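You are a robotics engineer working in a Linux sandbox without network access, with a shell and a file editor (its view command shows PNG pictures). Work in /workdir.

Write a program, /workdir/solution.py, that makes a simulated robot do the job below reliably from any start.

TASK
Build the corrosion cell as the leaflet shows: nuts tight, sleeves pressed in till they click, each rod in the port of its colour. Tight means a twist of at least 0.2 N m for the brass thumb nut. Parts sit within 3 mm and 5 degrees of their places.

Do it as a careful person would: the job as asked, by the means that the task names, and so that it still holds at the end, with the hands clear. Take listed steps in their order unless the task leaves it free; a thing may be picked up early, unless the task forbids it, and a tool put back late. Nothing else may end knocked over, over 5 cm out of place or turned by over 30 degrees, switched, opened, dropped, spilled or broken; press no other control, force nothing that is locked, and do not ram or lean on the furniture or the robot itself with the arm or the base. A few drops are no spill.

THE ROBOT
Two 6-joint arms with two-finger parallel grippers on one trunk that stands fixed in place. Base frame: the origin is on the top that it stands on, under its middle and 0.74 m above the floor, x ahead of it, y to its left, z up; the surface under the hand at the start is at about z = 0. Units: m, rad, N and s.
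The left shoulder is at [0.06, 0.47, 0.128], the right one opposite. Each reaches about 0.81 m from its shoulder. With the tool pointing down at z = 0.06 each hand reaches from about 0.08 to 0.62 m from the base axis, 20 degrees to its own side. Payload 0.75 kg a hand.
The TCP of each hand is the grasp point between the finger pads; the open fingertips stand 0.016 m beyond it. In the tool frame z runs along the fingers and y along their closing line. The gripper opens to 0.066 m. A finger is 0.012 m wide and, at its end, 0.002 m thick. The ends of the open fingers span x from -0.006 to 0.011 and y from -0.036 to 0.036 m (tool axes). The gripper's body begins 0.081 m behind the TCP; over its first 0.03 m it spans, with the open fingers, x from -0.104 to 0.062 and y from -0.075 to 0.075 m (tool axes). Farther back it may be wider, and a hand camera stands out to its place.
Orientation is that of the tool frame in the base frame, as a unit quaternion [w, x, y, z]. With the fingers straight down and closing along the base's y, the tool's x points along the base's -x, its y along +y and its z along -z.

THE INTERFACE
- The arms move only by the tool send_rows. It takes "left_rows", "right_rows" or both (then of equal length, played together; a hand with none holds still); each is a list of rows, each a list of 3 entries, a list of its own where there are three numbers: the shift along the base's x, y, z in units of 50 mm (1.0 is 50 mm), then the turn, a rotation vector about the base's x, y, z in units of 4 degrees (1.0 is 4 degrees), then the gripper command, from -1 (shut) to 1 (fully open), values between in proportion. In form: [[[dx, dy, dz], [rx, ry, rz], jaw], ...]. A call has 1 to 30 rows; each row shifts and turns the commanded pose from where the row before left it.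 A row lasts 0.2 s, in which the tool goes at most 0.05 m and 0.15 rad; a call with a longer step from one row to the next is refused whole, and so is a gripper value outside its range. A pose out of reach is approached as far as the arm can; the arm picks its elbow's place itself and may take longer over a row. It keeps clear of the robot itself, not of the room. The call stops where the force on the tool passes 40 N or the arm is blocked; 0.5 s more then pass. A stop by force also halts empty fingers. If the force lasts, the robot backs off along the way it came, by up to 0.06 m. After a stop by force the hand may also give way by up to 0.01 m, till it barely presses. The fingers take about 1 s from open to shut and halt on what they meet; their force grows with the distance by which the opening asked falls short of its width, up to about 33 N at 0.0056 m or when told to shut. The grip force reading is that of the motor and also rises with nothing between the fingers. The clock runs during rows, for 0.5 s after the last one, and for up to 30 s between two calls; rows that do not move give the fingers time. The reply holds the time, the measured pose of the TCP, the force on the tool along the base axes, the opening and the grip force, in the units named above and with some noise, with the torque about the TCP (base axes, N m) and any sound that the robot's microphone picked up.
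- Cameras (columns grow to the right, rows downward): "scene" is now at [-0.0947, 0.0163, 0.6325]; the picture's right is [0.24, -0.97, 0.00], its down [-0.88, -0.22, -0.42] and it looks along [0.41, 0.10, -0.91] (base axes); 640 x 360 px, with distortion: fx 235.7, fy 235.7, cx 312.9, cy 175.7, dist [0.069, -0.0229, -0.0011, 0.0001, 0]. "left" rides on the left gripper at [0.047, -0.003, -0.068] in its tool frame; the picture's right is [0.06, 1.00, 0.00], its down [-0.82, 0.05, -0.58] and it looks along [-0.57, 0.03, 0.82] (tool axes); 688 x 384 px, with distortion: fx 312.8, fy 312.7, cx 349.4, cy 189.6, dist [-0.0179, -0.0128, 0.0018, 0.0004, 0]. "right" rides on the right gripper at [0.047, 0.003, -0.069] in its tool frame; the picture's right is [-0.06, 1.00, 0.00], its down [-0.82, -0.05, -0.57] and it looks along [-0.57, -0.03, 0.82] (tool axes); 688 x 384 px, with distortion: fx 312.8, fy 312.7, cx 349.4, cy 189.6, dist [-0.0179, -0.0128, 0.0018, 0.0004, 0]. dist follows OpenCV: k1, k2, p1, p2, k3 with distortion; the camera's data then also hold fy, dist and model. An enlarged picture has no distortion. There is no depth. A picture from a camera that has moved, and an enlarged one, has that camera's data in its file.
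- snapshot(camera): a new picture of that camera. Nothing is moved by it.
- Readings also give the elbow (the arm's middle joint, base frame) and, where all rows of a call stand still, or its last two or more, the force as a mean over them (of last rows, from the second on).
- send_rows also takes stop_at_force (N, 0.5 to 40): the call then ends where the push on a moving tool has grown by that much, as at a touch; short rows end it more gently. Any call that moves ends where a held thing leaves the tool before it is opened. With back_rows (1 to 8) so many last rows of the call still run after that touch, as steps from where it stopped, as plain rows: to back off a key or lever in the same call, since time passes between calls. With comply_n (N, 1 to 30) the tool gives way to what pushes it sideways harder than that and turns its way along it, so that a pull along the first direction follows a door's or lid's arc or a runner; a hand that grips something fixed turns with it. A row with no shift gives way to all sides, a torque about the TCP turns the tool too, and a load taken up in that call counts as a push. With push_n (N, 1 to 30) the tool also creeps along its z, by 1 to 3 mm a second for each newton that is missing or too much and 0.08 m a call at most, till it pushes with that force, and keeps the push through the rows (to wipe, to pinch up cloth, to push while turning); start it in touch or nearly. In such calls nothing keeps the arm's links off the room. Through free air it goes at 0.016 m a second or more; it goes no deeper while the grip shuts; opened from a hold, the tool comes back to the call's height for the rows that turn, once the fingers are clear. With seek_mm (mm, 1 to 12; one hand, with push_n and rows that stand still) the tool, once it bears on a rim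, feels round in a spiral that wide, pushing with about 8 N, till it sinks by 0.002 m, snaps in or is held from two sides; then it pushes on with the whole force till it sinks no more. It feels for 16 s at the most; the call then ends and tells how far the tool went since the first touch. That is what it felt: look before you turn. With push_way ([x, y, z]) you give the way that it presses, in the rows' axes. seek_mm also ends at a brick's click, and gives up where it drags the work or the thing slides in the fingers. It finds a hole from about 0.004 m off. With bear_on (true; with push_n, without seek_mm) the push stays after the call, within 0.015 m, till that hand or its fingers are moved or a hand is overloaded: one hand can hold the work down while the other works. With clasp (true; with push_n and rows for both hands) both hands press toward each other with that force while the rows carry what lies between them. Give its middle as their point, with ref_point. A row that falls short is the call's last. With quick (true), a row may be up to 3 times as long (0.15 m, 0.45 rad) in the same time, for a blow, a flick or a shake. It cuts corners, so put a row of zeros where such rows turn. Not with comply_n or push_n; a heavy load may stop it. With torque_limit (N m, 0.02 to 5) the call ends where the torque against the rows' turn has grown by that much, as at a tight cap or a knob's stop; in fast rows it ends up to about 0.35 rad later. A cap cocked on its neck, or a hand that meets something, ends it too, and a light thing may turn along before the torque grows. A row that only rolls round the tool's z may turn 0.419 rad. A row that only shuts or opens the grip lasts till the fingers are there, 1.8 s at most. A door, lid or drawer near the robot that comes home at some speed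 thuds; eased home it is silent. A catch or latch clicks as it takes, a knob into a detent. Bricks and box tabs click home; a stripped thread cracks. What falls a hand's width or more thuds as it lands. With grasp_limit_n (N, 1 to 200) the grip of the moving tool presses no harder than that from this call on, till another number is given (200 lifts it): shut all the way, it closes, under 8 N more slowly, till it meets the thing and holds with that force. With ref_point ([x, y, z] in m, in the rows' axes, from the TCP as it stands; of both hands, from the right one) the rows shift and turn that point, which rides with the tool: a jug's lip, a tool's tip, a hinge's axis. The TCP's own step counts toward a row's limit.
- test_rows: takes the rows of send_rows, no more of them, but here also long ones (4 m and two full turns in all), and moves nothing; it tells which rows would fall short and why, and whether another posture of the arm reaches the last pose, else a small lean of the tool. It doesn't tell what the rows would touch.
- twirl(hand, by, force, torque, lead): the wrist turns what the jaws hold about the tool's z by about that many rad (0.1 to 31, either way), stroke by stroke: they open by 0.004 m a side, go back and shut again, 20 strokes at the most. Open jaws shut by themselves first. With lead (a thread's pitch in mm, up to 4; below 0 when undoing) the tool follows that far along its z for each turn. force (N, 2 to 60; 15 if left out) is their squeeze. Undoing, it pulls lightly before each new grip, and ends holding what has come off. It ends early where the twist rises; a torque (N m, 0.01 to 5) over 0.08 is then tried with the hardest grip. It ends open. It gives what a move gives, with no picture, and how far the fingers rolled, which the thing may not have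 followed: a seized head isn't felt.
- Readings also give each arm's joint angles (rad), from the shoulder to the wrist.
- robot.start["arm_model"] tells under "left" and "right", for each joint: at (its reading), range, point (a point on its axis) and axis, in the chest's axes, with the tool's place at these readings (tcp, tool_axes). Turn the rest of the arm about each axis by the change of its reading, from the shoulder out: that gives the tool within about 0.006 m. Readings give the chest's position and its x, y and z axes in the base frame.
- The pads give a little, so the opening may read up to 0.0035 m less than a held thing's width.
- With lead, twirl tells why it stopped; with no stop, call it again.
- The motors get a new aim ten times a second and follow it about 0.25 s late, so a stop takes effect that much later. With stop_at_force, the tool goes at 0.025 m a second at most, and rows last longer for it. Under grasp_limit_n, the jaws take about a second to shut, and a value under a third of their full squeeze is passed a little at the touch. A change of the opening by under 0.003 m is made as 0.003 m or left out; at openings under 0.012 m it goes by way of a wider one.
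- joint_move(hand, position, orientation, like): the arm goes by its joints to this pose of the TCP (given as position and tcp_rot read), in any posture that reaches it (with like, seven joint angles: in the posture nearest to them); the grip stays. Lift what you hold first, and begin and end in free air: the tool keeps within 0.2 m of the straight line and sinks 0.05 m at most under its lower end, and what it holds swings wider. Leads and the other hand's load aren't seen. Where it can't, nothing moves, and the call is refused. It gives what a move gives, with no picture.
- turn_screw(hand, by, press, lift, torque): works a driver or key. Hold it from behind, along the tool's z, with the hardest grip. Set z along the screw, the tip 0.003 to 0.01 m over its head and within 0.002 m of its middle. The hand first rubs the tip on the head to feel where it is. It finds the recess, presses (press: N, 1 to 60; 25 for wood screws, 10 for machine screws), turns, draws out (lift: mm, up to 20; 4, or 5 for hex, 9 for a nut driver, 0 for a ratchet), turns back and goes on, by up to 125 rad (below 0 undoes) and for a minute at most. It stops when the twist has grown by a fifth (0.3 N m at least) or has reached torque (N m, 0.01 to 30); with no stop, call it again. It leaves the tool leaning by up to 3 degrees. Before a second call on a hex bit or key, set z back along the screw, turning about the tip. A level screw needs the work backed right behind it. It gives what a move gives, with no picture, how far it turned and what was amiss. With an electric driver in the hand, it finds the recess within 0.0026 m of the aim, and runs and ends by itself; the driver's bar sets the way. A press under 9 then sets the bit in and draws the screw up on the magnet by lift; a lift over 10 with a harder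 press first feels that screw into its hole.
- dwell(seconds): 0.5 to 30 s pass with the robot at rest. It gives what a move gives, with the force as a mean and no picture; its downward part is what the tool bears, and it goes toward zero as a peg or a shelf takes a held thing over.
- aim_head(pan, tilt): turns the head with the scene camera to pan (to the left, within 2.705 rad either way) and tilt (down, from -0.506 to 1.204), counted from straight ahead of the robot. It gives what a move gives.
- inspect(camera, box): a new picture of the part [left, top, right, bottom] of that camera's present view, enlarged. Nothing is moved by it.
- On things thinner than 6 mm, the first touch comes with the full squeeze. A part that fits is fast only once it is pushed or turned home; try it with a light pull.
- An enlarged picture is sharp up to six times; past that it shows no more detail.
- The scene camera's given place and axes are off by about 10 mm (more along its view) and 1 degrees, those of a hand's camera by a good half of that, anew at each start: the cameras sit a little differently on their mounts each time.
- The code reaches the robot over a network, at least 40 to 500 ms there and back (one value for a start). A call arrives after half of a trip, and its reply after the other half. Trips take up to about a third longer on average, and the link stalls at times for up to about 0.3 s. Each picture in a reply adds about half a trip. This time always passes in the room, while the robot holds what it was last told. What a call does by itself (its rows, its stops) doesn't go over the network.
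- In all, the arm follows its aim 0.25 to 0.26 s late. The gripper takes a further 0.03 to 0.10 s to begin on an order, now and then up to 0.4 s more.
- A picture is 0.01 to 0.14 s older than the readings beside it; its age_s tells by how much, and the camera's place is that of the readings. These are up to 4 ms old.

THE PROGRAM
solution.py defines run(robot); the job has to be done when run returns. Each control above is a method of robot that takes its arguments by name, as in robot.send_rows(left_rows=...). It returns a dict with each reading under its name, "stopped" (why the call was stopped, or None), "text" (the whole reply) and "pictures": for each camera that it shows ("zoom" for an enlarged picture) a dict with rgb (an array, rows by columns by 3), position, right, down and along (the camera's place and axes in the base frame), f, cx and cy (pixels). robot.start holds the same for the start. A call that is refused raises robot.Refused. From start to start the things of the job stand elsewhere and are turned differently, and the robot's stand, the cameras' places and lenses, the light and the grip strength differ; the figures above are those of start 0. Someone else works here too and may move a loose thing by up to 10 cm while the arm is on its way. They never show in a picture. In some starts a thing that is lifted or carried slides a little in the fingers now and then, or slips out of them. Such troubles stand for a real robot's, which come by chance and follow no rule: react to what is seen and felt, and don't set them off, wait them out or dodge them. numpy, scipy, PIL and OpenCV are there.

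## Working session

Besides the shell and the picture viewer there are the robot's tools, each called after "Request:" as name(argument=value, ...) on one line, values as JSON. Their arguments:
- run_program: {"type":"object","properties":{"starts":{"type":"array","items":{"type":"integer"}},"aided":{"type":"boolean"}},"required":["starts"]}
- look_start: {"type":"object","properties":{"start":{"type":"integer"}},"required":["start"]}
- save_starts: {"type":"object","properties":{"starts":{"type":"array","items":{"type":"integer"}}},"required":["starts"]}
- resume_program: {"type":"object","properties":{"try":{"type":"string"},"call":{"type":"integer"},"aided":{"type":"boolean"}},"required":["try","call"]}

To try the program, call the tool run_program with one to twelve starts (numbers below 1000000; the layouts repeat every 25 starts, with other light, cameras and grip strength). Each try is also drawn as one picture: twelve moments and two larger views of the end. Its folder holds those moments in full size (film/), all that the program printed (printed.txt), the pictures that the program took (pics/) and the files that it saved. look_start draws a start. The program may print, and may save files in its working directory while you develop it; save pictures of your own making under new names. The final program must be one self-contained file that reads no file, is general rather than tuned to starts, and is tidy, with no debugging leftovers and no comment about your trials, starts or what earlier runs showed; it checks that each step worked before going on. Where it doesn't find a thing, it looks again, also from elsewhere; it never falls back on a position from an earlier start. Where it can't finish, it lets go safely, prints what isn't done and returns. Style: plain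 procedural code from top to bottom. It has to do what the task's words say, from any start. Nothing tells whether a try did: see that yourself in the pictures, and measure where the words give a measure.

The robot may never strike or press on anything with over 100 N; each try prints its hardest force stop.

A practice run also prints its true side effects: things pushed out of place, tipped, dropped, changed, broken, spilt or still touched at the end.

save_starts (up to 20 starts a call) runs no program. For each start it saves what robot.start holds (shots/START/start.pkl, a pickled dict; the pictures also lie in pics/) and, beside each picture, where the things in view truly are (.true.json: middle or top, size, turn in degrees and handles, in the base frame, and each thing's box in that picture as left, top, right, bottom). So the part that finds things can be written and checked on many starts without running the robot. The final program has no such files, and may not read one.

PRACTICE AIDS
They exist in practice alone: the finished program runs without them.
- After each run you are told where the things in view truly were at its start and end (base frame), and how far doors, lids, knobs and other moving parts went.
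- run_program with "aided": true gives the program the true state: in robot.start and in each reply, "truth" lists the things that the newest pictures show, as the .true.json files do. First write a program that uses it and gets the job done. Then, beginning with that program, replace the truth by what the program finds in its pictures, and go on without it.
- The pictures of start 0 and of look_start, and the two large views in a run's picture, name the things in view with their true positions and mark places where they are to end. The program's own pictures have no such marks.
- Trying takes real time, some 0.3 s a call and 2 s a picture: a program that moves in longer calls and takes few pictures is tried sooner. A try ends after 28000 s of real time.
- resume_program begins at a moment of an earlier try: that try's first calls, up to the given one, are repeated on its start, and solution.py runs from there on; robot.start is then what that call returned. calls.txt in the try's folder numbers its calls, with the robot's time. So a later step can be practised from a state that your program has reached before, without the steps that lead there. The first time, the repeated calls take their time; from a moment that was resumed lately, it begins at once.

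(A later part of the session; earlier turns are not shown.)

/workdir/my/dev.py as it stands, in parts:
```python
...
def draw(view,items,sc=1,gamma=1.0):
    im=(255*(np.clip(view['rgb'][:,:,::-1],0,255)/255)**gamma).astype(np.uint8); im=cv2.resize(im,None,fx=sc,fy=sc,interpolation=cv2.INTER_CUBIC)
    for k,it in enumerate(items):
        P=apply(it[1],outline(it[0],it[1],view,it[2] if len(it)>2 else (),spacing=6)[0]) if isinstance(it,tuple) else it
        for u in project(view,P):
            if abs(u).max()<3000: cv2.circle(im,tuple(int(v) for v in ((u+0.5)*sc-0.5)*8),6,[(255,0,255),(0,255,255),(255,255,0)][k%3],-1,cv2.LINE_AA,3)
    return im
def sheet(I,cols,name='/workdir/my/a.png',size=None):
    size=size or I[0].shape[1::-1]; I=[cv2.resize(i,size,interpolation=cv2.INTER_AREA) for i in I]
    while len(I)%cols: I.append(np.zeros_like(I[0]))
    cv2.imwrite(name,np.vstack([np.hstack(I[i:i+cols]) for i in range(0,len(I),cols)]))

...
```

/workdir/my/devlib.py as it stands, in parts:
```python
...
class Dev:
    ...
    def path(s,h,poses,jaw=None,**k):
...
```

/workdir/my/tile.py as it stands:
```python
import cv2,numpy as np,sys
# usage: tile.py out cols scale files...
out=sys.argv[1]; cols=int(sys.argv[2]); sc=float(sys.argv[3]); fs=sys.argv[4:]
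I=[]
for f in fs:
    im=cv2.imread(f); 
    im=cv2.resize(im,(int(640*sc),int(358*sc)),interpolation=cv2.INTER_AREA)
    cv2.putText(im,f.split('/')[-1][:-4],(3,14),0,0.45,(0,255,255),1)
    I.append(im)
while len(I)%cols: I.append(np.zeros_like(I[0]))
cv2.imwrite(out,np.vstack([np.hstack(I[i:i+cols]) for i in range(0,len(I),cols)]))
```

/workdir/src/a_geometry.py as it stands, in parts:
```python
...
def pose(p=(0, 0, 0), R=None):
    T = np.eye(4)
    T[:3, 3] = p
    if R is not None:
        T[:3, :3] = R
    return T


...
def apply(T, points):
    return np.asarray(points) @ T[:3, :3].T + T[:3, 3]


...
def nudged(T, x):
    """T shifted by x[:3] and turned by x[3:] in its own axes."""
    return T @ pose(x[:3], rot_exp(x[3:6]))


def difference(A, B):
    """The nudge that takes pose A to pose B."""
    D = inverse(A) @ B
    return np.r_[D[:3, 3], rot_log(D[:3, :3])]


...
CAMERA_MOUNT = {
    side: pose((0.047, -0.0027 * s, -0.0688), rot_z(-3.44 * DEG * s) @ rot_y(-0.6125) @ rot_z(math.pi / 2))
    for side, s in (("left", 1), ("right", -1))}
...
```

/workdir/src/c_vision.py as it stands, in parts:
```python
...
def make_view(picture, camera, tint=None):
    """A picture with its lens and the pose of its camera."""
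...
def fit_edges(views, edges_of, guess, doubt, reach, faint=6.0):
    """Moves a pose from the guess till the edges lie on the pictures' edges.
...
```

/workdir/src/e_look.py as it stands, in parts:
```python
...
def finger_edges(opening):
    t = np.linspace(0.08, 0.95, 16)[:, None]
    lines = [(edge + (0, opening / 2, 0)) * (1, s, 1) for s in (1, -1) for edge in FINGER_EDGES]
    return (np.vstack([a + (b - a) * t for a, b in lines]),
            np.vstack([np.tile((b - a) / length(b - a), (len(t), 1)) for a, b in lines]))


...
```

```bash
cd /workdir && cat > my/t63.py <<'EOF'
import re,glob,math
import numpy as np
R=[]
for f in sorted(glob.glob('runs/03[3-9]_*/log.txt')+glob.glob('runs/04*_*/log.txt')):
    L=open(f).read().split('\n'); cur=None
    for l in L:
        m=re.search(r'STEP (\w+)',l)
        if m:
            if cur and cur['off']: R.append(cur)
            cur=dict(f=f.split('/')[1],step=m[1],off=[],span=None,lid=None) if m[1] in('run_down','snug_down') else None
        if not cur: continue
        m=re.search(r'UPRIGHT nut (\w+) (\S+)',l)
        if m: cur['side']=m[1]; cur['h']=float(m[2])
        m=re.search(r'measure lid #\d+ \((\S+) (\S+) \S+ \|.*?yaw (\S+)\)',l)
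        if m: cur['lid']=[float(m[1]),float(m[2]),float(m[3])]
        m=re.search(r'span \[(.*)\]',l)
        if m: cur['span']=[round(float(x),2) for x in re.findall(r'-?\d+\.\d+',m[1])]
        m=re.search(r'(regrip|turned).*\[([^\]]*)\]( 0\.0\d+ \S+)?$',l)
        if m: cur['off'].append([float(x) for x in m[2].split()][:2])
out=[]
for c in R:
    x,y,yaw=c['lid']; sy=470 if c['side']=='left' else -470
    P=[(x+65*math.cos(math.radians(yaw+a)),y+65*math.sin(math.radians(yaw+a))) for a in(0,125,-125)]
    p=min(P,key=lambda p:abs(math.degrees(math.atan2(p[1]-sy,p[0]-60))-c['h']))
    o=np.array(c['off']); d=o-o[0]; k=np.argmax(np.hypot(*d.T))
    out.append((math.hypot(*p),c['f'],c['step'],c['side'],np.round(p),c['span'],d[k].round(1),np.hypot(*d[k])))
print(len(out))
for r in sorted(out,key=lambda r:r[0])[:60]: print('%.0f'%r[0],*r[1:7],'%.1f'%r[7])
print('far ones, largest'); 
for r in sorted(out,key=lambda r:-r[7])[:16]: print('%.0f'%r[0],*r[1:7],'%.1f'%r[7])
EOF
python3 my/t63.py
```

```text
181
104 038_start25 run_down right [100. -29.] [-0.5, 2.6] [-1.2  0.9] 1.5
104 038_start25 snug_down left [100. -29.] [-2.3, 0.5] [-1.7 -3.1] 3.6
105 040_start50 run_down right [100. -31.] [-0.8, 2.6] [-3.1  1.9] 3.7
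108 040_start50 snug_down left [103. -33.] [-2.45, 0.5] [ 0.1 -0.4] 0.4
111 033_start17 snug_down right [110.  16.] [-0.95, 2.6] [ 1.  -0.4] 1.1
112 033_start17 run_down right [111.  16.] [-1.1, 2.6] [ 0.3 -1.4] 1.5
121 040_start55 snug_down left [119. -19.] [-2.6, 1.25] [1.7 1.8] 2.4
121 040_start55 run_down left [119. -20.] [-2.6, 1.25] [ 2.2 -0.3] 2.2
122 038_start30 snug_down left [120. -18.] [-2.6, 1.25] [0.8 1.7] 1.9
122 038_start30 run_down left [121. -19.] [-2.6, 1.25] [0.8 1.5] 1.7
125 038_start35 run_down right [124.  17.] [-2.6, 2.6] [-1.5  0.5] 1.5
126 038_start35 snug_down right [124.  17.] [-1.4, 2.6] [ 2.4 -2.8] 3.7
126 040_start60 run_down right [125.  17.] [-2.6, 2.6] [ 0.8 -1.2] 1.4
127 040_start60 snug_down right [126.  16.] [-2.6, 2.6] [-0.  -0.4] 0.4
128 040_start53 snug_down left [126.  24.] [-2.6, 2.6] [0.7 2.3] 2.4
128 040_start53 run_down left [126.  24.] [-2.6, 2.6] [-0.1 -1.2] 1.2
129 038_start34 run_down right [129.   3.] [-2.6, 2.6] [-2.2  0.6] 2.3
130 038_start34 snug_down right [129.   3.] [-2.6, 2.6] [-2.7 -3.5] 4.5
130 040_start59 snug_down right [130.   1.] [-2.6, 2.6] [-2.2 -2.5] 3.3
130 040_start59 run_down right [130.   1.] [-2.6, 2.6] [-1.7 -0.1] 1.7
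132 033_start26 snug_down right [125. -42.] [-1.4, 2.6] [1.9 1.1] 2.2
132 033_start26 run_down right [125. -43.] [-2.6, 2.6] [-3.2 -0. ] 3.2
133 040_start51 snug_down right [126. -42.] [-2.6, 2.6] [-2.9  1.4] 3.2
133 040_start51 run_down right [126. -42.] [-2.6, 2.6] [-2.2  0.4] 2.2
161 033_start26 run_down left [149.  61.] [-2.6, 2.6] [1.7 0.7] 1.8
161 033_start26 snug_down left [149.  61.] [-2.6, 2.6] [1.7 0.6] 1.8
161 040_start51 snug_down left [148.  62.] [-2.6, 2.6] [3.7 1.1] 3.9
161 040_start51 run_down left [148.  62.] [-2.6, 2.6] [ 2.1 -0.5] 2.1
170 040_start55 snug_down left [148.  83.] [-2.6, 2.6] [-0.1 -0.9] 0.9
170 038_start30 run_down left [148.  83.] [-2.6, 2.6] [ 2.2 -0.4] 2.3
170 040_start55 run_down left [149.  83.] [-2.6, 2.6] [-1.1 -0.8] 1.4
171 038_start30 snug_down left [150.  83.] [-2.6, 2.6] [-0.4  4.1] 4.1
180 038_start35 run_down right [154. -94.] [-2.6, 2.6] [ 1.7 -0.6] 1.8
180 038_start35 snug_down right [153. -95.] [-2.6, 2.6] [ 0.9 -0.1] 0.9
181 040_start60 run_down right [155. -94.] [-2.6, 2.6] [1.7 0.9] 1.9
181 040_start60 snug_down right [154. -95.] [-2.6, 2.6] [0.6 1.3] 1.4
191 038_start25 snug_down right [ 144. -126.] [-2.6, 2.6] [-0.9  0.9] 1.3
191 038_start25 run_down right [ 144. -126.] [-2.6, 2.6] [-0.5  0.5] 0.7
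193 040_start50 snug_down right [ 142. -132.] [-2.6, 2.6] [ 1.5 -0.6] 1.6
194 040_start50 run_down right [ 144. -130.] [-2.6, 2.6] [-1.8 -0.5] 1.9
204 033_start17 snug_down right [193. -64.] [-2.6, 2.6] [-2.2  0.5] 2.2
204 033_start17 run_down right [193. -64.] [-2.6, 2.6] [0.3 0.9] 0.9
211 038_start29 snug_down right [210.  21.] [-2.6, 2.6] [-0.2 -0.6] 0.7
212 038_start61 snug_down right [205. -54.] [-2.6, 2.6] [-0.3 -1. ] 1.0
213 038_start61 run_down right [206. -54.] [-2.6, 2.6] [ 0.4 -0.8] 0.8
213 038_start29 run_down right [212.  23.] [-2.6, 2.6] [-2.5 -0.5] 2.5
217 040_start50 run_down right [214. -35.] [-2.6, 2.6] [ 3.6 -3.6] 5.0
217 038_start25 run_down right [214. -34.] [-2.6, 2.6] [ 0.2 -1.6] 1.6
217 038_start61 run_down left [211.  52.] [-2.6, 2.6] [0.4 0.9] 1.0
217 038_start61 snug_down left [211.  52.] [-2.6, 2.6] [-0.1  0.8] 0.8
217 040_start50 snug_down right [214. -39.] [-2.6, 2.6] [ 4.7 -5.4] 7.2
217 038_start25 snug_down right [215. -35.] [-2.6, 2.6] [-0.7 -0.2] 0.7
221 038_start29 snug_down right [205. -84.] [-2.6, 2.6] [-0.6 -0.7] 0.9
222 038_start29 run_down right [205. -84.] [-2.6, 2.6] [ 1. -1.] 1.4
226 040_start53 snug_down right [222. -39.] [-2.6, 2.6] [-2.5  1.2] 2.7
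226 033_start17 snug_down left [223.  36.] [-2.6, 2.6] [2.9 0.1] 2.9
226 040_start53 run_down right [223. -39.] [-2.6, 2.6] [-1.3  0.5] 1.4
227 033_start17 run_down left [224.  37.] [-2.6, 2.6] [0.5 1.3] 1.4
227 038_start35 snug_down right [227.  -7.] [-2.6, 2.6] [-0.1  0.7] 0.7
228 038_start33 run_down right [226. -28.] [-2.6, 2.6] [-1.7  0.6] 1.8
far ones, largest
217 040_start50 snug_down right [214. -39.] [-2.6, 2.6] [ 4.7 -5.4] 7.2
217 040_start50 run_down right [214. -35.] [-2.6, 2.6] [ 3.6 -3.6] 5.0
130 038_start34 snug_down right [129.   3.] [-2.6, 2.6] [-2.7 -3.5] 4.5
171 038_start30 snug_down left [150.  83.] [-2.6, 2.6] [-0.4  4.1] 4.1
304 033_start38 snug_down left [299.  50.] [-2.6, 2.6] [3.7 1.6] 4.0
305 040_start63 snug_down right [299. -58.] [-2.6, 2.6] [-3.5 -1.8] 3.9
229 040_start60 snug_down right [228.  -7.] [-2.6, 2.6] [ 3.6 -1.5] 3.9
161 040_start51 snug_down left [148.  62.] [-2.6, 2.6] [3.7 1.1] 3.9
233 038_start30 run_down left [233.   4.] [-2.6, 2.6] [3.4 1.8] 3.9
105 040_start50 run_down right [100. -31.] [-0.8, 2.6] [-3.1  1.9] 3.7
403 038_start40 run_down right [399. -54.] [-2.6, 2.6] [ 3.2 -1.7] 3.7
126 038_start35 snug_down right [124.  17.] [-1.4, 2.6] [ 2.4 -2.8] 3.7
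293 038_start27 run_down right [293. -10.] [-2.6, 2.6] [-2.6  2.5] 3.6
104 038_start25 snug_down left [100. -29.] [-2.3, 0.5] [-1.7 -3.1] 3.6
456 033_start14 snug_down right [ 443. -107.] [-2.6, 2.6] [-3.  -1.6] 3.5
396 033_start14 run_down left [396.  -0.] [-2.6, 2.6] [-3.3  1.1] 3.4
```

```bash
cd /workdir && python3 my/tile.py my/a.png 2 1 runs/040_start55/pics/024_zoom.png runs/040_start55/pics/026_zoom.png $(ls runs/040_start55/pics/*zoom.png | sed -n '21,22p') && ls runs/040_start55/pics/*zoom.png | sed -n '21,22p'
```

```text
runs/040_start55/pics/045_zoom.png
runs/040_start55/pics/047_zoom.png
```

View /workdir/my/a.png

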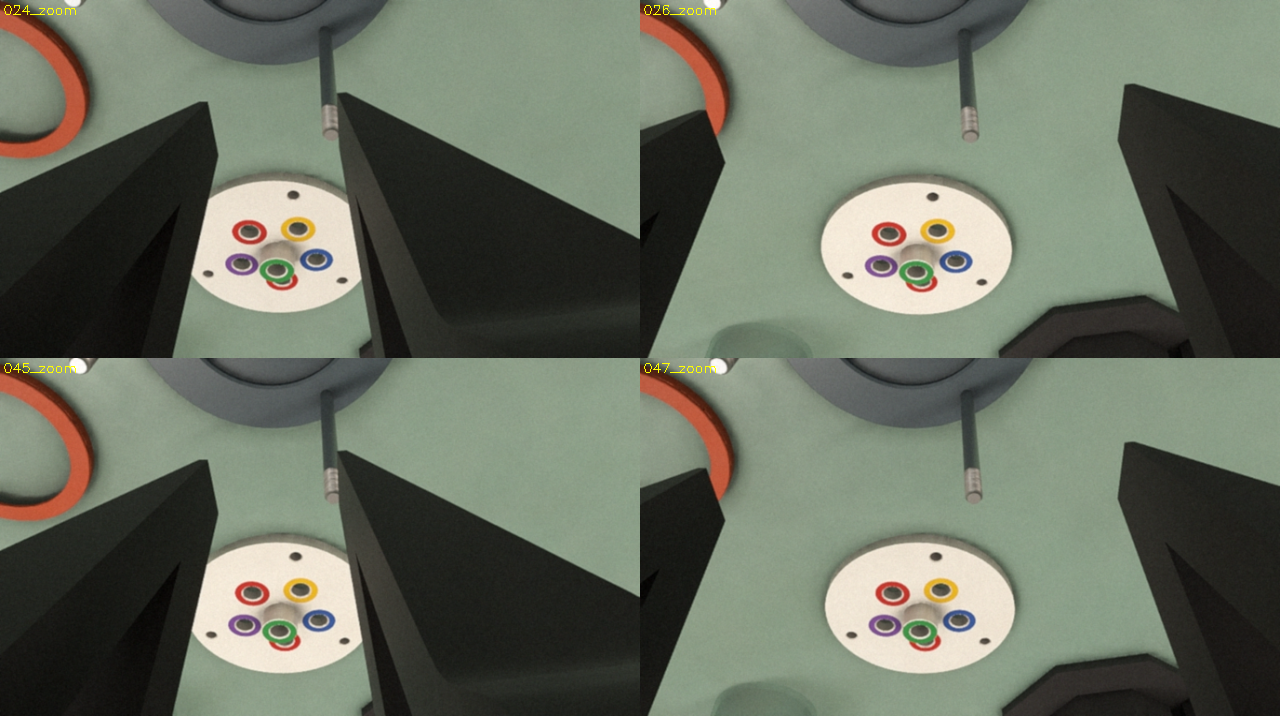

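```bash
cd /workdir && cat my/dev.py | head -60; cat src/c_vision.py
```

```text
import sys,pickle,glob,os
for f in sorted(glob.glob('/workdir/src/[a-z]_*.py')): exec(compile(open(f).read(),f,'exec'))
np.set_printoptions(precision=2,suppress=True,linewidth=200)
def draw(view,items,sc=1,gamma=1.0):
    im=(255*(np.clip(view['rgb'][:,:,::-1],0,255)/255)**gamma).astype(np.uint8); im=cv2.resize(im,None,fx=sc,fy=sc,interpolation=cv2.INTER_CUBIC)
    for k,it in enumerate(items):
        P=apply(it[1],outline(it[0],it[1],view,it[2] if len(it)>2 else (),spacing=6)[0]) if isinstance(it,tuple) else it
        for u in project(view,P):
            if abs(u).max()<3000: cv2.circle(im,tuple(int(v) for v in ((u+0.5)*sc-0.5)*8),6,[(255,0,255),(0,255,255),(255,255,0)][k%3],-1,cv2.LINE_AA,3)
    return im
def sheet(I,cols,name='/workdir/my/a.png',size=None):
    size=size or I[0].shape[1::-1]; I=[cv2.resize(i,size,interpolation=cv2.INTER_AREA) for i in I]
    while len(I)%cols: I.append(np.zeros_like(I[0]))
    cv2.imwrite(name,np.vstack([np.hstack(I[i:i+cols]) for i in range(0,len(I),cols)]))

def fmt(T): return '(%.1f %.1f %.1f | tilt %.2f %.2f yaw %.2f)'%(*(T[:3,3]*1000),T[0,2]/DEG,T[1,2]/DEG,yaw_of(T)/DEG)
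def load_view(f,camera=None):
    d=pickle.load(open(f,'rb')); pic=dict(d['pic'],rgb=cv2.imdecode(d['jpg'],cv2.IMREAD_COLOR))
    v=make_view(pic,d['camera'] if camera is None else camera); v.update({k:x for k,x in d.items() if k not in('jpg','hidden','camera','pic')}); v['raw']=pic
    v['hidden']=None if d['hidden'] is None else cv2.imdecode(d['hidden'],0)
    return v
import json,functools
@functools.cache
def run_tint(run,cam):
    p=json.load(open(run+'/pics/000_%s.json'%cam)); p['rgb']=cv2.imread(run+'/pics/000_%s.png'%cam)[:,:,::-1]; return tint_of(p)
def load_tinted(f):
    """a saved view with the tint of its camera (for runs before 041 it is worked out here)"""
    v=load_view(f); run=os.path.dirname(os.path.dirname(f))
    if 'tint' not in v:
        cam='scene' if 'q' not in v else min(('left','right'),key=lambda s:length((forward(s,v['q'])@CAMERA_MOUNT[s]-v['camera'])[:3,3]))
        v['tint']=run_tint(run,cam)
    if v['tint'] is not None: v['rgb']=make_view(v['raw'],v['camera'],v['tint'])['rgb']
    return v
# ---------------------------------------------------------------- pictures

BENCH_GREEN = np.array([0.81, 1.0, 0.87])


def given_pose(picture):
    u, _, v = np.linalg.svd(np.c_[picture["right"], picture["down"], picture["along"]])
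    return pose(picture["position"], u @ v)


def balanced(rgb, tint):
    """The colours without their cast; glare stays white."""
    glare, rgb = np.clip((rgb - np.float32(235)) / 20, 0, 1), rgb * np.float32(tint)
    return rgb + glare * (rgb.max(2, keepdims=True) - rgb)


def make_view(picture, camera, tint=None):
    """A picture with its lens and the pose of its camera."""
    rgb = picture["rgb"] if tint is None else balanced(picture["rgb"], tint)
    return {"rgb": cv2.GaussianBlur(rgb.astype(np.float32), (0, 0), 0.7), "camera": camera,
            "f": np.array([picture["f"], picture.get("fy", picture["f"])]),
            "centre": np.array([picture["cx"], picture["cy"]]),
            "dist": np.array(picture.get("dist", np.zeros(5)), float),
            "size": np.array(picture["rgb"].shape[1::-1]), "hidden": None}


def tint_of(picture):
    """The gains that give the bench its usual green in a camera's picture of it."""
    view = make_view(picture, given_pose(picture))
    pixels = project(view, lattice(0.1, 0.6, -0.55, 0.55, 0, 0, 0.005))
    pixels = pixels[in_sight(view, pixels)]
    if len(pixels) < 50:
        return np.ones(3)
    colours = sample(view["rgb"], pixels[None])[0] + 1
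    hues = (colours / colours[:, 1:2])[colours[:, 1] > 0.6 * np.percentile(colours[:, 1], 85)]
    alike = [(abs(hues - hue).max(1) < 0.025) * (hue[0] * hue[2] < 0.9) for hue in hues[::len(hues) // 200 + 1]]
    most = max(alike, key=np.sum)
    return BENCH_GREEN / np.median(hues[most], axis=0) if most.any() else np.ones(3)


def mosaic(tiles, camera, tint, f=950.0):
    """One view made of enlarged pictures that were taken from the same place."""
    corners = np.array([(np.array(c) - (t["cx"], t["cy"])) / t["f"] * f for t in tiles
                        for c in ((0, 0), t["rgb"].shape[1::-1])])
    centre, size = -corners.min(0), np.ptp(corners, axis=0).astype(int)
    total = np.zeros((size[1], size[0], 4), np.float32)
    for t in tiles:
        s = f / t["f"]
        M = np.array([[s, 0, centre[0] - s * t["cx"]], [0, s, centre[1] - s * t["cy"]]])
        layers = np.dstack([balanced(t["rgb"], tint), np.ones(t["rgb"].shape[:2], np.float32)])
        tile = cv2.warpAffine(layers, M, tuple(size.tolist()))
        both = (tile[..., 3] > 0.99) & (total[..., 3] > 0.99)
        if both.any():
            tile[..., :3] *= (total[both][:, :3] / total[both][:, 3:]).mean(0) / tile[both][:, :3].mean(0)
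        total += tile
    picture = {"rgb": total[..., :3] / np.maximum(total[..., 3:], 1e-3), "f": f, "cx": centre[0], "cy": centre[1]}
    return dict(make_view(picture, camera), hidden=(total[..., 3] < 0.5).astype(np.uint8))


def project(view, points):
    """Pixels of points; those far outside the lens's field land far outside the picture."""
    X = (np.asarray(points, float) - view["camera"][:3, 3]) @ view["camera"][:3, :3]
    n = X[..., :2] / np.maximum(X[..., 2:], 0.003)
    x, y, k = n[..., 0], n[..., 1], view["dist"]
    r2 = np.minimum(x * x + y * y, 3.0)
    s = 1 + r2 * (k[0] + r2 * (k[1] + r2 * k[4]))
    xy = np.clip(x * y, -3, 3)
    bent = np.stack([x * s + 2 * k[2] * xy + k[3] * (r2 + 2 * np.minimum(x * x, 3)),
                     y * s + 2 * k[3] * xy + k[2] * (r2 + 2 * np.minimum(y * y, 3))], -1)
    return np.where(X[..., 2:] > 0.003, view["centre"] + view["f"] * bent, -1e4)


def on_plane(view, pixels, z):
    """Where the rays through these pixels meet the level plane at height z."""
    K = np.array([[view["f"][0], 0, view["centre"][0]], [0, view["f"][1], view["centre"][1]], [0, 0, 1]])
    n = cv2.undistortPoints(np.array(pixels, float).reshape(-1, 1, 2), K, view["dist"]).reshape(-1, 2)
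    rays = np.c_[n, np.ones(len(n))] @ view["camera"][:3, :3].T
    eye = view["camera"][:3, 3]
    return eye + rays * ((z - eye[2]) / np.minimum(rays[:, 2], -1e-3))[:, None]


def sample(image, pixels):
    m = np.clip(pixels, -50, 5000).astype(np.float32)
    shape = m.shape[:-1]
    m = m.reshape(-1, shape[-1], 2)
    out = cv2.remap(image, m, None, cv2.INTER_LINEAR, borderMode=cv2.BORDER_REPLICATE)
    return out.reshape(shape + image.shape[2:])


def in_sight(view, pixels, margin=3):
    ok = ((pixels > margin) & (pixels < view["size"] - 1 - margin)).all(-1)
    if view["hidden"] is not None:
        i = np.clip(pixels, 0, view["size"] - 1).astype(int)
        ok &= view["hidden"][i[..., 1], i[..., 0]] == 0
    return ok


# ---------------------------------------------------------------- fitting edge models
# A model has rims (x, y, z, radius), flanks (x, y, z0, z1, radius) of upright
# cylinders, and solids (x, y, z0, z1, radius) that hide what lies behind them.

def blocked(solids, points, eye):
    """Which points are hidden from the eye by one of these upright cylinders."""
    out = np.zeros(len(points), bool)
    d = eye - points
    dz = np.where(abs(d[:, 2]) < 1e-9, 1e-9, d[:, 2])
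    flat = np.maximum((d[:, :2] ** 2).sum(1), 1e-12)
    for x, y, z0, z1, radius in solids:
        a, b = (z0 + 0.3 * MM - points[:, 2]) / dz, (z1 - 0.3 * MM - points[:, 2]) / dz
        first, last = np.maximum(np.minimum(a, b), 0), np.minimum(np.maximum(a, b), 1)
        to = np.array([x, y]) - points[:, :2]
        t = np.clip((to * d[:, :2]).sum(1) / flat, first, np.maximum(first, last))
        out |= (first < last) & (np.linalg.norm(to - t[:, None] * d[:, :2], axis=1) < radius - 0.15 * MM)
    return out


def outline(model, T, view, others=(), spacing=3.0):
    """Visible edge points of a model at pose T: points, tangents (both in its frame) and edge numbers."""
    eye = apply(inverse(T), view["camera"][:3, 3])
    step = spacing * length(eye - (0, 0, model["middle"])) / view["f"][0]
    points, tangents, numbers = [], [], []
    for x, y, z, radius in model["rims"]:
        a = np.linspace(0, 2 * math.pi, int(np.clip(2 * math.pi * radius / step, 16, 160)), endpoint=False)
        points.append(np.c_[x + radius * np.cos(a), y + radius * np.sin(a), np.full(len(a), z)])
        tangents.append(np.c_[-np.sin(a), np.cos(a), 0 * a])
        numbers.append(np.full(len(a), len(numbers)))
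    for x, y, z0, z1, radius in model["flanks"]:
        toward = math.atan2(eye[1] - y, eye[0] - x)
        spread = math.acos(min(1.0, radius / max(math.hypot(eye[0] - x, eye[1] - y), 1e-6)))
        z = np.linspace(z0, z1, int(np.clip((z1 - z0) / step, 4, 30)) if spread > 0.3 else 0)
        both = [np.c_[np.tile(np.add((x, y), polar(radius, toward + s * spread)), (len(z), 1)), z] for s in (1, -1)]
        points.append(np.vstack(both))
        tangents.append(np.repeat([UP, -UP], len(z), axis=0))
        numbers.append(np.full(2 * len(z), len(numbers)))
    points, tangents, numbers = np.vstack(points), np.vstack(tangents), np.concatenate(numbers)
    ok = ~blocked(model["solids"], points, eye) & in_sight(view, project(view, apply(T, points)))
    for solids, S in others:
        wider = [(x, y, z0 - MM, z1 + MM, r + MM) for x, y, z0, z1, r in solids]
        ok &= ~blocked(wider, apply(inverse(S) @ T, points), apply(inverse(S), view["camera"][:3, 3]))
    return points[ok], tangents[ok], numbers[ok]


def edge_normals(view, T, points, tangents):
    pixels = project(view, apply(T, points))
    along = project(view, apply(T, points + 1e-4 * tangents)) - pixels
    normals = np.c_[along[:, 1], -along[:, 0]]
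    return pixels, normals / np.maximum(np.linalg.norm(normals, axis=1), 1e-9)[:, None]


def find_edges(view, pixels, normals, reach):
    """Offset and contrast of the clearest edge near each pixel, along its normal."""
    t = np.arange(-reach - 1, reach + 1.01, 0.5)
    profile = sample(view["rgb"], pixels[:, None] + normals[:, None] * t[:, None])
    level = profile.mean((1, 2))[:, None]
    slope = np.linalg.norm(profile[:, 3:] - profile[:, :-3], axis=2) / np.sqrt(level / 100 + 0.15)
    t = t[:-3] + 0.75
    peak = np.zeros_like(slope)
    peak[:, 1:-1] = slope[:, 1:-1] * (slope[:, 1:-1] >= slope[:, 2:]) * (slope[:, 1:-1] > slope[:, :-2])
    i = np.clip((np.sqrt(peak) / (1 + (t / reach) ** 2)).argmax(1), 1, len(t) - 2)
    k = np.arange(len(pixels))
    a, b, c = slope[k, i - 1], slope[k, i], slope[k, i + 1]
    return t[i] + 0.25 * np.clip((a - c) / np.minimum(a - 2 * b + c, -1e-6), -1, 1), peak[k, i]


def fit_edges(views, edges_of, guess, doubt, reach, faint=6.0):
    """Moves a pose from the guess till the edges lie on the pictures' edges.

    doubt is the guess's spread along and about its own axes, reach the widest
    search in metres. Returns the pose, the share of edge points that were met
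    and the pose's covariance.
    """
    doubt = np.maximum(np.array(doubt, float), 1e-7)
    T, share, weight = guess, 0.0, np.diag(1 / doubt ** 2)
    for part in (1.0, 1.0, 0.6, 0.35, 0.2, 0.1, 0.0, 0.0):
        rows, offsets, trust, scales = [], [], [], []
        for view in views:
            points, tangents = edges_of(T, view)[:2]
            if len(points) < 6:
                continue
            distance = length(apply(T, points.mean(0)) - view["camera"][:3, 3])
            window = max(2.0, part * reach * view["f"][0] / distance)
            pixels, normals = edge_normals(view, T, points, tangents)
            offset, contrast = find_edges(view, pixels, normals, window)
            rows.append(np.stack([((project(view, apply(nudged(T, 1e-5 * e), points)) - pixels) * normals).sum(1)
                                  for e in np.eye(6)], 1) / 1e-5)
            offsets.append(offset)
            trust.append(np.clip(contrast / faint - 0.5, 0, 1))
            scales.append(np.full(len(points), window / 3))
        if not rows:
            return guess, 0.0, np.diag(doubt ** 2)
        J, offset, trust, scale = np.vstack(rows), *map(np.concatenate, (offsets, trust, scales))
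        back, x = difference(T, guess), np.zeros(6)
        for widen in (3, 2, 1, 1, 1):
            w = trust / (1 + ((offset - J @ x) / (scale * widen)) ** 2) ** 2 / (3 * scale) ** 2
            weight = J.T @ (J * w[:, None]) + np.diag(1 / doubt ** 2)
            x = np.linalg.solve(weight, J.T @ (w * offset) + back / doubt ** 2)
        T = nudged(T, x)
        share = float(((abs(offset - J @ x) < 1.0) & (trust > 0.3)).mean()) * min(1.0, len(offset) / 30)
    return T, share, np.linalg.inv(weight)


def fit_model(views, model, guess, doubt, reach, others=()):
    return fit_edges(views, lambda T, view: outline(model, T, view, others), guess, doubt, reach, model["faint"])


def evidence(view, model, T, others):
    """How many edge points a model at T explains, beyond what clutter would; those out of sight count against it."""
    points, tangents, _ = outline(model, T, view, others)
    if len(points) < 12:
        return 0.0
    pixels, normals = edge_normals(view, T, points, tangents)
    aside = max(4, 1.5 * MM * view["f"][0] / length(apply(T, points.mean(0)) - view["camera"][:3, 3]))
    offsets, contrasts = np.stack([find_edges(view, pixels + normals * d, normals, 2.5) for d in (0, aside, -aside)], 1)
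    met = (abs(offsets) < 1.2) * np.clip(contrasts / (2 * model["faint"]), 0, 1)
    whole = len(outline(model, T, dict(view, hidden=None, centre=view["centre"] + 2000, size=view["size"] + 4000))[0])
    return float(((1, -0.25, -0.25) @ met - 0.4).sum()) - 0.12 * (whole - len(points))


def edge_scores(view, model, T, shifts, blur, others=()):
    """How well the model's edges meet the picture's when it is shifted by each of these."""
    points, tangents, _ = outline(model, T, view, others)
    if len(points) < 12:
        return np.zeros(len(shifts))
    some = np.linspace(0, len(points) - 1, min(len(points), 110)).astype(int)
    normals = edge_normals(view, T, points[some], tangents[some])[1]
    pixels = project(view, apply(T, points[some]) + shifts[:, None])
    low = np.clip(pixels.min((0, 1)) - 4 * blur, 0, view["size"] - 8).astype(int)
    high = np.clip(pixels.max((0, 1)) + 4 * blur, low + 8, view["size"]).astype(int)
    soft = np.sqrt(cv2.GaussianBlur(view["rgb"][low[1]:high[1], low[0]:high[0]], (0, 0), blur) + 15) * 20
    du, dv = (sample(cv2.Sobel(soft, cv2.CV_32F, *d) / 8 * blur * 2.5, pixels - low) for d in ((1, 0), (0, 1)))
    across = np.linalg.norm(du * normals[:, :1] + dv * normals[:, 1:], axis=2)
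    along = np.linalg.norm(du * normals[:, 1:] - dv * normals[:, :1], axis=2)
    seen = in_sight(view, pixels)
    return (np.tanh((across - along) / (2 * model["faint"])) * seen).sum(1) / np.maximum(seen.sum(1), 0.7 * len(some))


def search_model(view, model, guess, radius, doubt, others=(), alternatives=(), count=4):
    """Fits of a model at the best matching places within a radius of the guess or its alternatives, the best first."""
    distance = length(apply(guess, (0, 0, model["middle"])) - view["camera"][:3, 3])
    step = max(radius / 45, 0.8 * MM, 1.5 * distance / view["f"][0])
    ticks = np.arange(-int(radius / step), int(radius / step) + 1) * step
    shifts = np.array([(x, y, 0) for x in ticks for y in ticks if math.hypot(x, y) <= radius])
    blur, starts = max(1.0, 0.6 * step * view["f"][0] / distance), []
    for T in (guess, *alternatives):
        scores = edge_scores(view, model, T, shifts, blur, others)
        for _ in range(count):
            i = scores.argmax()
            starts.append((scores[i], shifted(T, shifts[i])))
            scores[np.linalg.norm(shifts - shifts[i], axis=1) < 3 * step] = -1
    starts.sort(key=lambda start: -start[0])
    fits = [fit_model([view], model, T, doubt, 2 * step + doubt[2] / 2, others) for _, T in starts[:count]]
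    return sorted(fits, key=lambda fit: -fit[1])
```

```bash
cd /workdir && cat > my/t64.py <<'EOF'
exec(open('/workdir/my/dev.py').read())
def pic(f):
    p=json.load(open(f[:-4]+'.json')); p['rgb']=cv2.imread(f)[:,:,::-1]; return p
def cal(side,files,widths):
    views=[dict(make_view(pic(f),CAMERA_MOUNT[side]),edges=finger_edges(w)) for f,w in zip(files,widths)]
    guesses = [pose(CAMERA_MOUNT[side][:3, :3] @ (u, v, 0)) for u in (0, -0.007, 0.007) for v in (0, -0.007, 0.007)]
    F=[fit_edges(views, lambda T, view: view["edges"], guess, [0.007] * 3 + [0.012] * 3, 0.006, 12) for guess in guesses]
    T,s,_=max(F,key=lambda f:f[1]); return np.array([f[1] for f in F]),difference(np.eye(4),T)*1e3
if __name__=='__main__':
  d='runs/040_start55/pics/'
  print(open(d+'024_zoom.json').read()[:600])
  for fs in (('024','026'),('045','047')):
    for w in (0.019,0.02,0.021): print(fs,w,*cal('right',[d+f+'_zoom.png' for f in fs],(w,0.066)))
EOF
python3 my/t64.py
```

```text
{"position": [0.1369, -0.069, 0.3275], "right": [-0.9703, 0.2419, 0.0018], "down": [0.1969, 0.7852, 0.5871], "along": [0.1407, 0.5699, -0.8095], "f": 590.8, "cx": 342.9, "cy": 190.9, "age_s": 0.11}
('024', '026') 0.019 [0.45 0.27 0.45 0.45 0.46 0.45 0.12 0.11 0.15] [ 1.08 -6.85 -7.    5.84 -0.6   4.27]
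('024', '026') 0.02 [0.62 0.28 0.62 0.62 0.62 0.62 0.11 0.12 0.11] [ 0.93 -6.95 -7.05  1.59  1.94 -1.76]
('024', '026') 0.021 [0.52 0.27 0.52 0.53 0.52 0.52 0.05 0.12 0.13] [ 0.65 -6.91 -7.04  3.34  1.01  4.12]
('045', '047') 0.019 [0.44 0.25 0.44 0.44 0.25 0.44 0.08 0.12 0.12] [ 1.08 -6.85 -6.99  5.98 -0.57  4.31]
('045', '047') 0.02 [0.59 0.31 0.58 0.58 0.59 0.58 0.08 0.11 0.13] [ 0.93 -6.96 -7.05  1.34  1.78 -2.02]
('045', '047') 0.021 [0.55 0.24 0.54 0.54 0.54 0.54 0.07 0.11 0.13] [ 0.64 -6.89 -7.03  4.05  0.91  5.1 ]
```

```bash
cd /workdir && cat > my/t65.py <<'EOF'
__name__='x'; exec(open('/workdir/my/t64.py').read())
R=[]
for d in sorted(glob.glob('runs/03[3-9]_*')+glob.glob('runs/040_*')):
    fs=sorted(glob.glob(d+'/pics/*_zoom.json'))[:80]
    c=[f for f in fs if abs(json.load(open(f))['f']-595)<25 and json.load(open(f))['position'][2]<0.55 and abs(json.load(open(f))['cx']-343)<25 and abs(json.load(open(f))['cy']-190)<25]
    n=[int(os.path.basename(f)[:3]) for f in c]
    pairs=[(c[i],c[i+1]) for i in range(len(c)-1) if n[i+1]-n[i]==2 and abs(json.load(open(c[i]))['cx']-json.load(open(c[i+1]))['cx'])<0.01]
    for k,p in enumerate(pairs[:3]):
        best=max(((cal(s,[f[:-5]+'.png' for f in p],(0.02,0.066)),s) for s in (('right',) if json.load(open(p[0]))['cx']==json.load(open(pairs[0][0]))['cx'] else ('left',))),key=lambda e:e[0][0].max())
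        R.append((best[0][0].max(),d,best[1],best[0][1],p))
for r in sorted(R,key=lambda r:r[0])[:14]: print('%.2f'%r[0],*r[1:4])
print(len(R),np.percentile([r[0] for r in R],[10,25,50,75,90])); print(np.std([r[3] for r in R],0),np.abs([r[3] for r in R]).max(0))
pickle.dump(R,open('my/fing.pkl','wb'))
I=[]
for r in sorted(R,key=lambda r:r[0])[:3:2]+sorted(R,key=lambda r:r[0])[3:4]:
    T=nudged(np.eye(4),r[3]/1e3)
    for f,w in zip(r[4],(0.02,0.066)):
        v=make_view(pic(f[:-5]+'.png'),CAMERA_MOUNT[r[2]]); I.append(draw(v,[apply(T,finger_edges(w)[0])],1,0.7))
sheet(I,2)
EOF
python3 my/t65.py
```

```text
0.11 runs/033_start17 right [ 6.83 -2.7  -2.94 -1.02 -0.45 -0.99]
0.12 runs/033_start10 right [ 8.29  1.88  4.48 -0.43  0.37  0.93]
0.13 runs/033_start6 right [ 8.02  3.21 -4.4   2.67 -0.06  0.42]
0.14 runs/039_start6 right [ 1.27 -2.97  9.86  0.52  0.66  0.16]
0.14 runs/040_start55 right [ 0.1  -0.21  6.31 -2.64 -1.72  0.97]
0.14 runs/040_start56 right [ 0.2   1.65 -0.71 -1.05  0.45  4.15]
0.14 runs/038_start27 right [ 4.81  4.38 -1.72 -4.08 -0.64  2.01]
0.14 runs/039_start17 right [  1.3   -1.17 -10.76  -3.18   0.12   1.86]
0.15 runs/038_start29 right [ 0.44  1.34 -2.33 -6.25  1.17  4.31]
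0.15 runs/040_start60 right [ 1.56  3.16  3.57 -2.11 -1.35  2.38]
0.15 runs/038_start41 right [ 5.77 -0.31 -5.03  0.48 -0.58  3.94]
0.15 runs/039_start12 right [-4.69 -5.01 -7.45 -1.81  0.54  0.29]
0.15 runs/040_start50 right [-2.14 -3.82 -5.31 -1.53 -0.42  1.99]
0.15 runs/040_start58 right [ 4.26 -2.85  8.8   0.26  0.53 -0.42]
96 [0.15 0.18 0.54 0.62 0.72]
[3.92 3.94 5.96 4.32 5.24 4.54] [ 9.5  12.49 13.26 13.82 16.48 13.88]
```

```bash
cd /workdir && python3 - <<'EOF'
s=open('my/t65.py').read()
s=s.replace("(('right',) if json.load(open(p[0]))['cx']==json.load(open(pairs[0][0]))['cx'] else ('left',))","('right','left')")
open('my/t65.py','w').write(s)
EOF
python3 my/t65.py
```

```text
0.48 runs/033_start17 left [  7.93  -1.79 -11.52  -4.89   6.49  -3.83]
0.49 runs/039_start12 left [-0.9  -4.72 -7.14 -5.13  5.55 -1.65]
0.50 runs/033_start12 left [-0.9  -4.72 -7.13 -5.12  5.49 -1.67]
0.52 runs/038_start41 right [-0.19  4.62 -8.63  7.2   1.93 -7.84]
0.52 runs/039_start5 left [  6.16   1.64 -10.34   4.51   2.37  -3.69]
0.53 runs/040_start60 left [-0.27  4.88 -1.17 -4.24  8.23 -1.16]
0.54 runs/038_start57 right [ 4.51  5.95 -0.44  8.94 11.64 -9.2 ]
0.54 runs/039_start19 right [ 0.11 -4.42 -3.79 -1.11  9.1  -5.3 ]
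0.55 runs/033_start10 right [ 1.19  2.88 -1.25  1.69 -2.28  1.93]
0.56 runs/040_start60 right [-1.83 -0.33  5.07 -1.06 -1.88  5.39]
0.56 runs/033_start15 right [ 1.82  6.13 -5.61 -4.99  6.19  5.3 ]
0.56 runs/038_start29 right [-3.38 -0.04  1.52  6.3   1.09 -4.28]
0.56 runs/039_start14 right [ 2.67  2.48 -1.93  1.04 10.63  8.48]
0.56 runs/040_start50 right [ 7.95  2.16 -9.82  7.76  8.39  1.86]
96 [0.56 0.6  0.64 0.72 0.85]
[4.22 3.67 6.2  4.74 5.   5.93] [11.08 10.06 13.26 13.82 16.48 14.99]
```

```bash
cd /workdir && cat > my/t66.py <<'EOF'
__name__='x'; exec(open('/workdir/my/t64.py').read())
R=pickle.load(open('my/fing.pkl','rb')); out=[]
for s0,d,side,x,p in R:
    pics=[pic(f[:-5]+'.png') for f in p]; best=[]
    for w in (0.0188,0.0194,0.02,0.0206,0.0212):
      for w2 in (0.065,0.066,0.067):
        views=[dict(make_view(q,CAMERA_MOUNT[side]),edges=finger_edges(ww)) for q,ww in zip(pics,(w,w2))]
        T,s,_=fit_edges(views,lambda T,view:view['edges'],pose(x[:3]/1e3),[0.007]*3+[0.012]*3,0.003,12); best.append((s,w,w2,difference(np.eye(4),T)*1e3))
    b=max(best,key=lambda e:e[0]); out.append((b[0],s0,d,side,b[1],b[2],b[3],pics[0]['f']))
for o in sorted(out,key=lambda o:o[0])[:12]: print('%.2f %.2f'%o[:2],*o[2:])
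print(np.percentile([o[0] for o in out],[10,25,50,75,90])); import collections; print(collections.Counter((o[4],o[5]) for o in out))
EOF
python3 my/t66.py
```

```text
0.72 0.72 runs/033_start12 right 0.02 0.066 [  3.54   1.11 -12.29   1.55  16.54   7.74] 590.8
0.72 0.72 runs/039_start12 right 0.02 0.066 [  3.54   1.12 -12.29   1.73  16.49   7.94] 590.8
0.73 0.52 runs/038_start41 right 0.02 0.065 [ 0.38  4.53 -9.84  5.58  4.21 -9.47] 590.8
0.76 0.76 runs/039_start17 left 0.02 0.066 [  7.62  -1.7  -11.05  -2.11   9.    -2.48] 590.8
0.76 0.52 runs/039_start5 left 0.0206 0.066 [  6.07   1.77 -10.35   8.43   3.23  -0.71] 590.8
0.76 0.61 runs/033_start10 left 0.0194 0.066 [11.11  1.71 -9.87 -3.41 10.08  3.64] 590.8
0.76 0.48 runs/033_start17 left 0.0206 0.066 [  7.87  -1.67 -11.55  -0.8    9.5   -0.86] 590.8
0.77 0.61 runs/039_start18 right 0.02 0.065 [ 4.52 -8.25 -8.61 -1.6   2.33 -0.97] 590.8
0.77 0.62 runs/040_start55 right 0.0206 0.067 [ 0.3  -7.22 -5.9  -2.38  0.44 -6.65] 590.8
0.78 0.61 runs/039_start19 left 0.0194 0.066 [11.13  5.62 -7.64 -1.1   0.33  1.47] 590.8
0.78 0.59 runs/040_start55 right 0.0206 0.067 [ 0.3  -7.23 -5.9  -2.53  0.45 -6.71] 590.8
0.78 0.56 runs/033_start15 right 0.0206 0.067 [ 1.19  6.13 -4.38 -6.94  7.37  3.99] 590.8
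[0.78 0.8  0.85 0.89 0.91]
Counter({(0.02, 0.065): 22, (0.0194, 0.065): 18, (0.0194, 0.066): 17, (0.0206, 0.066): 15, (0.0206, 0.067): 10, (0.02, 0.066): 9, (0.02, 0.067): 5})
```

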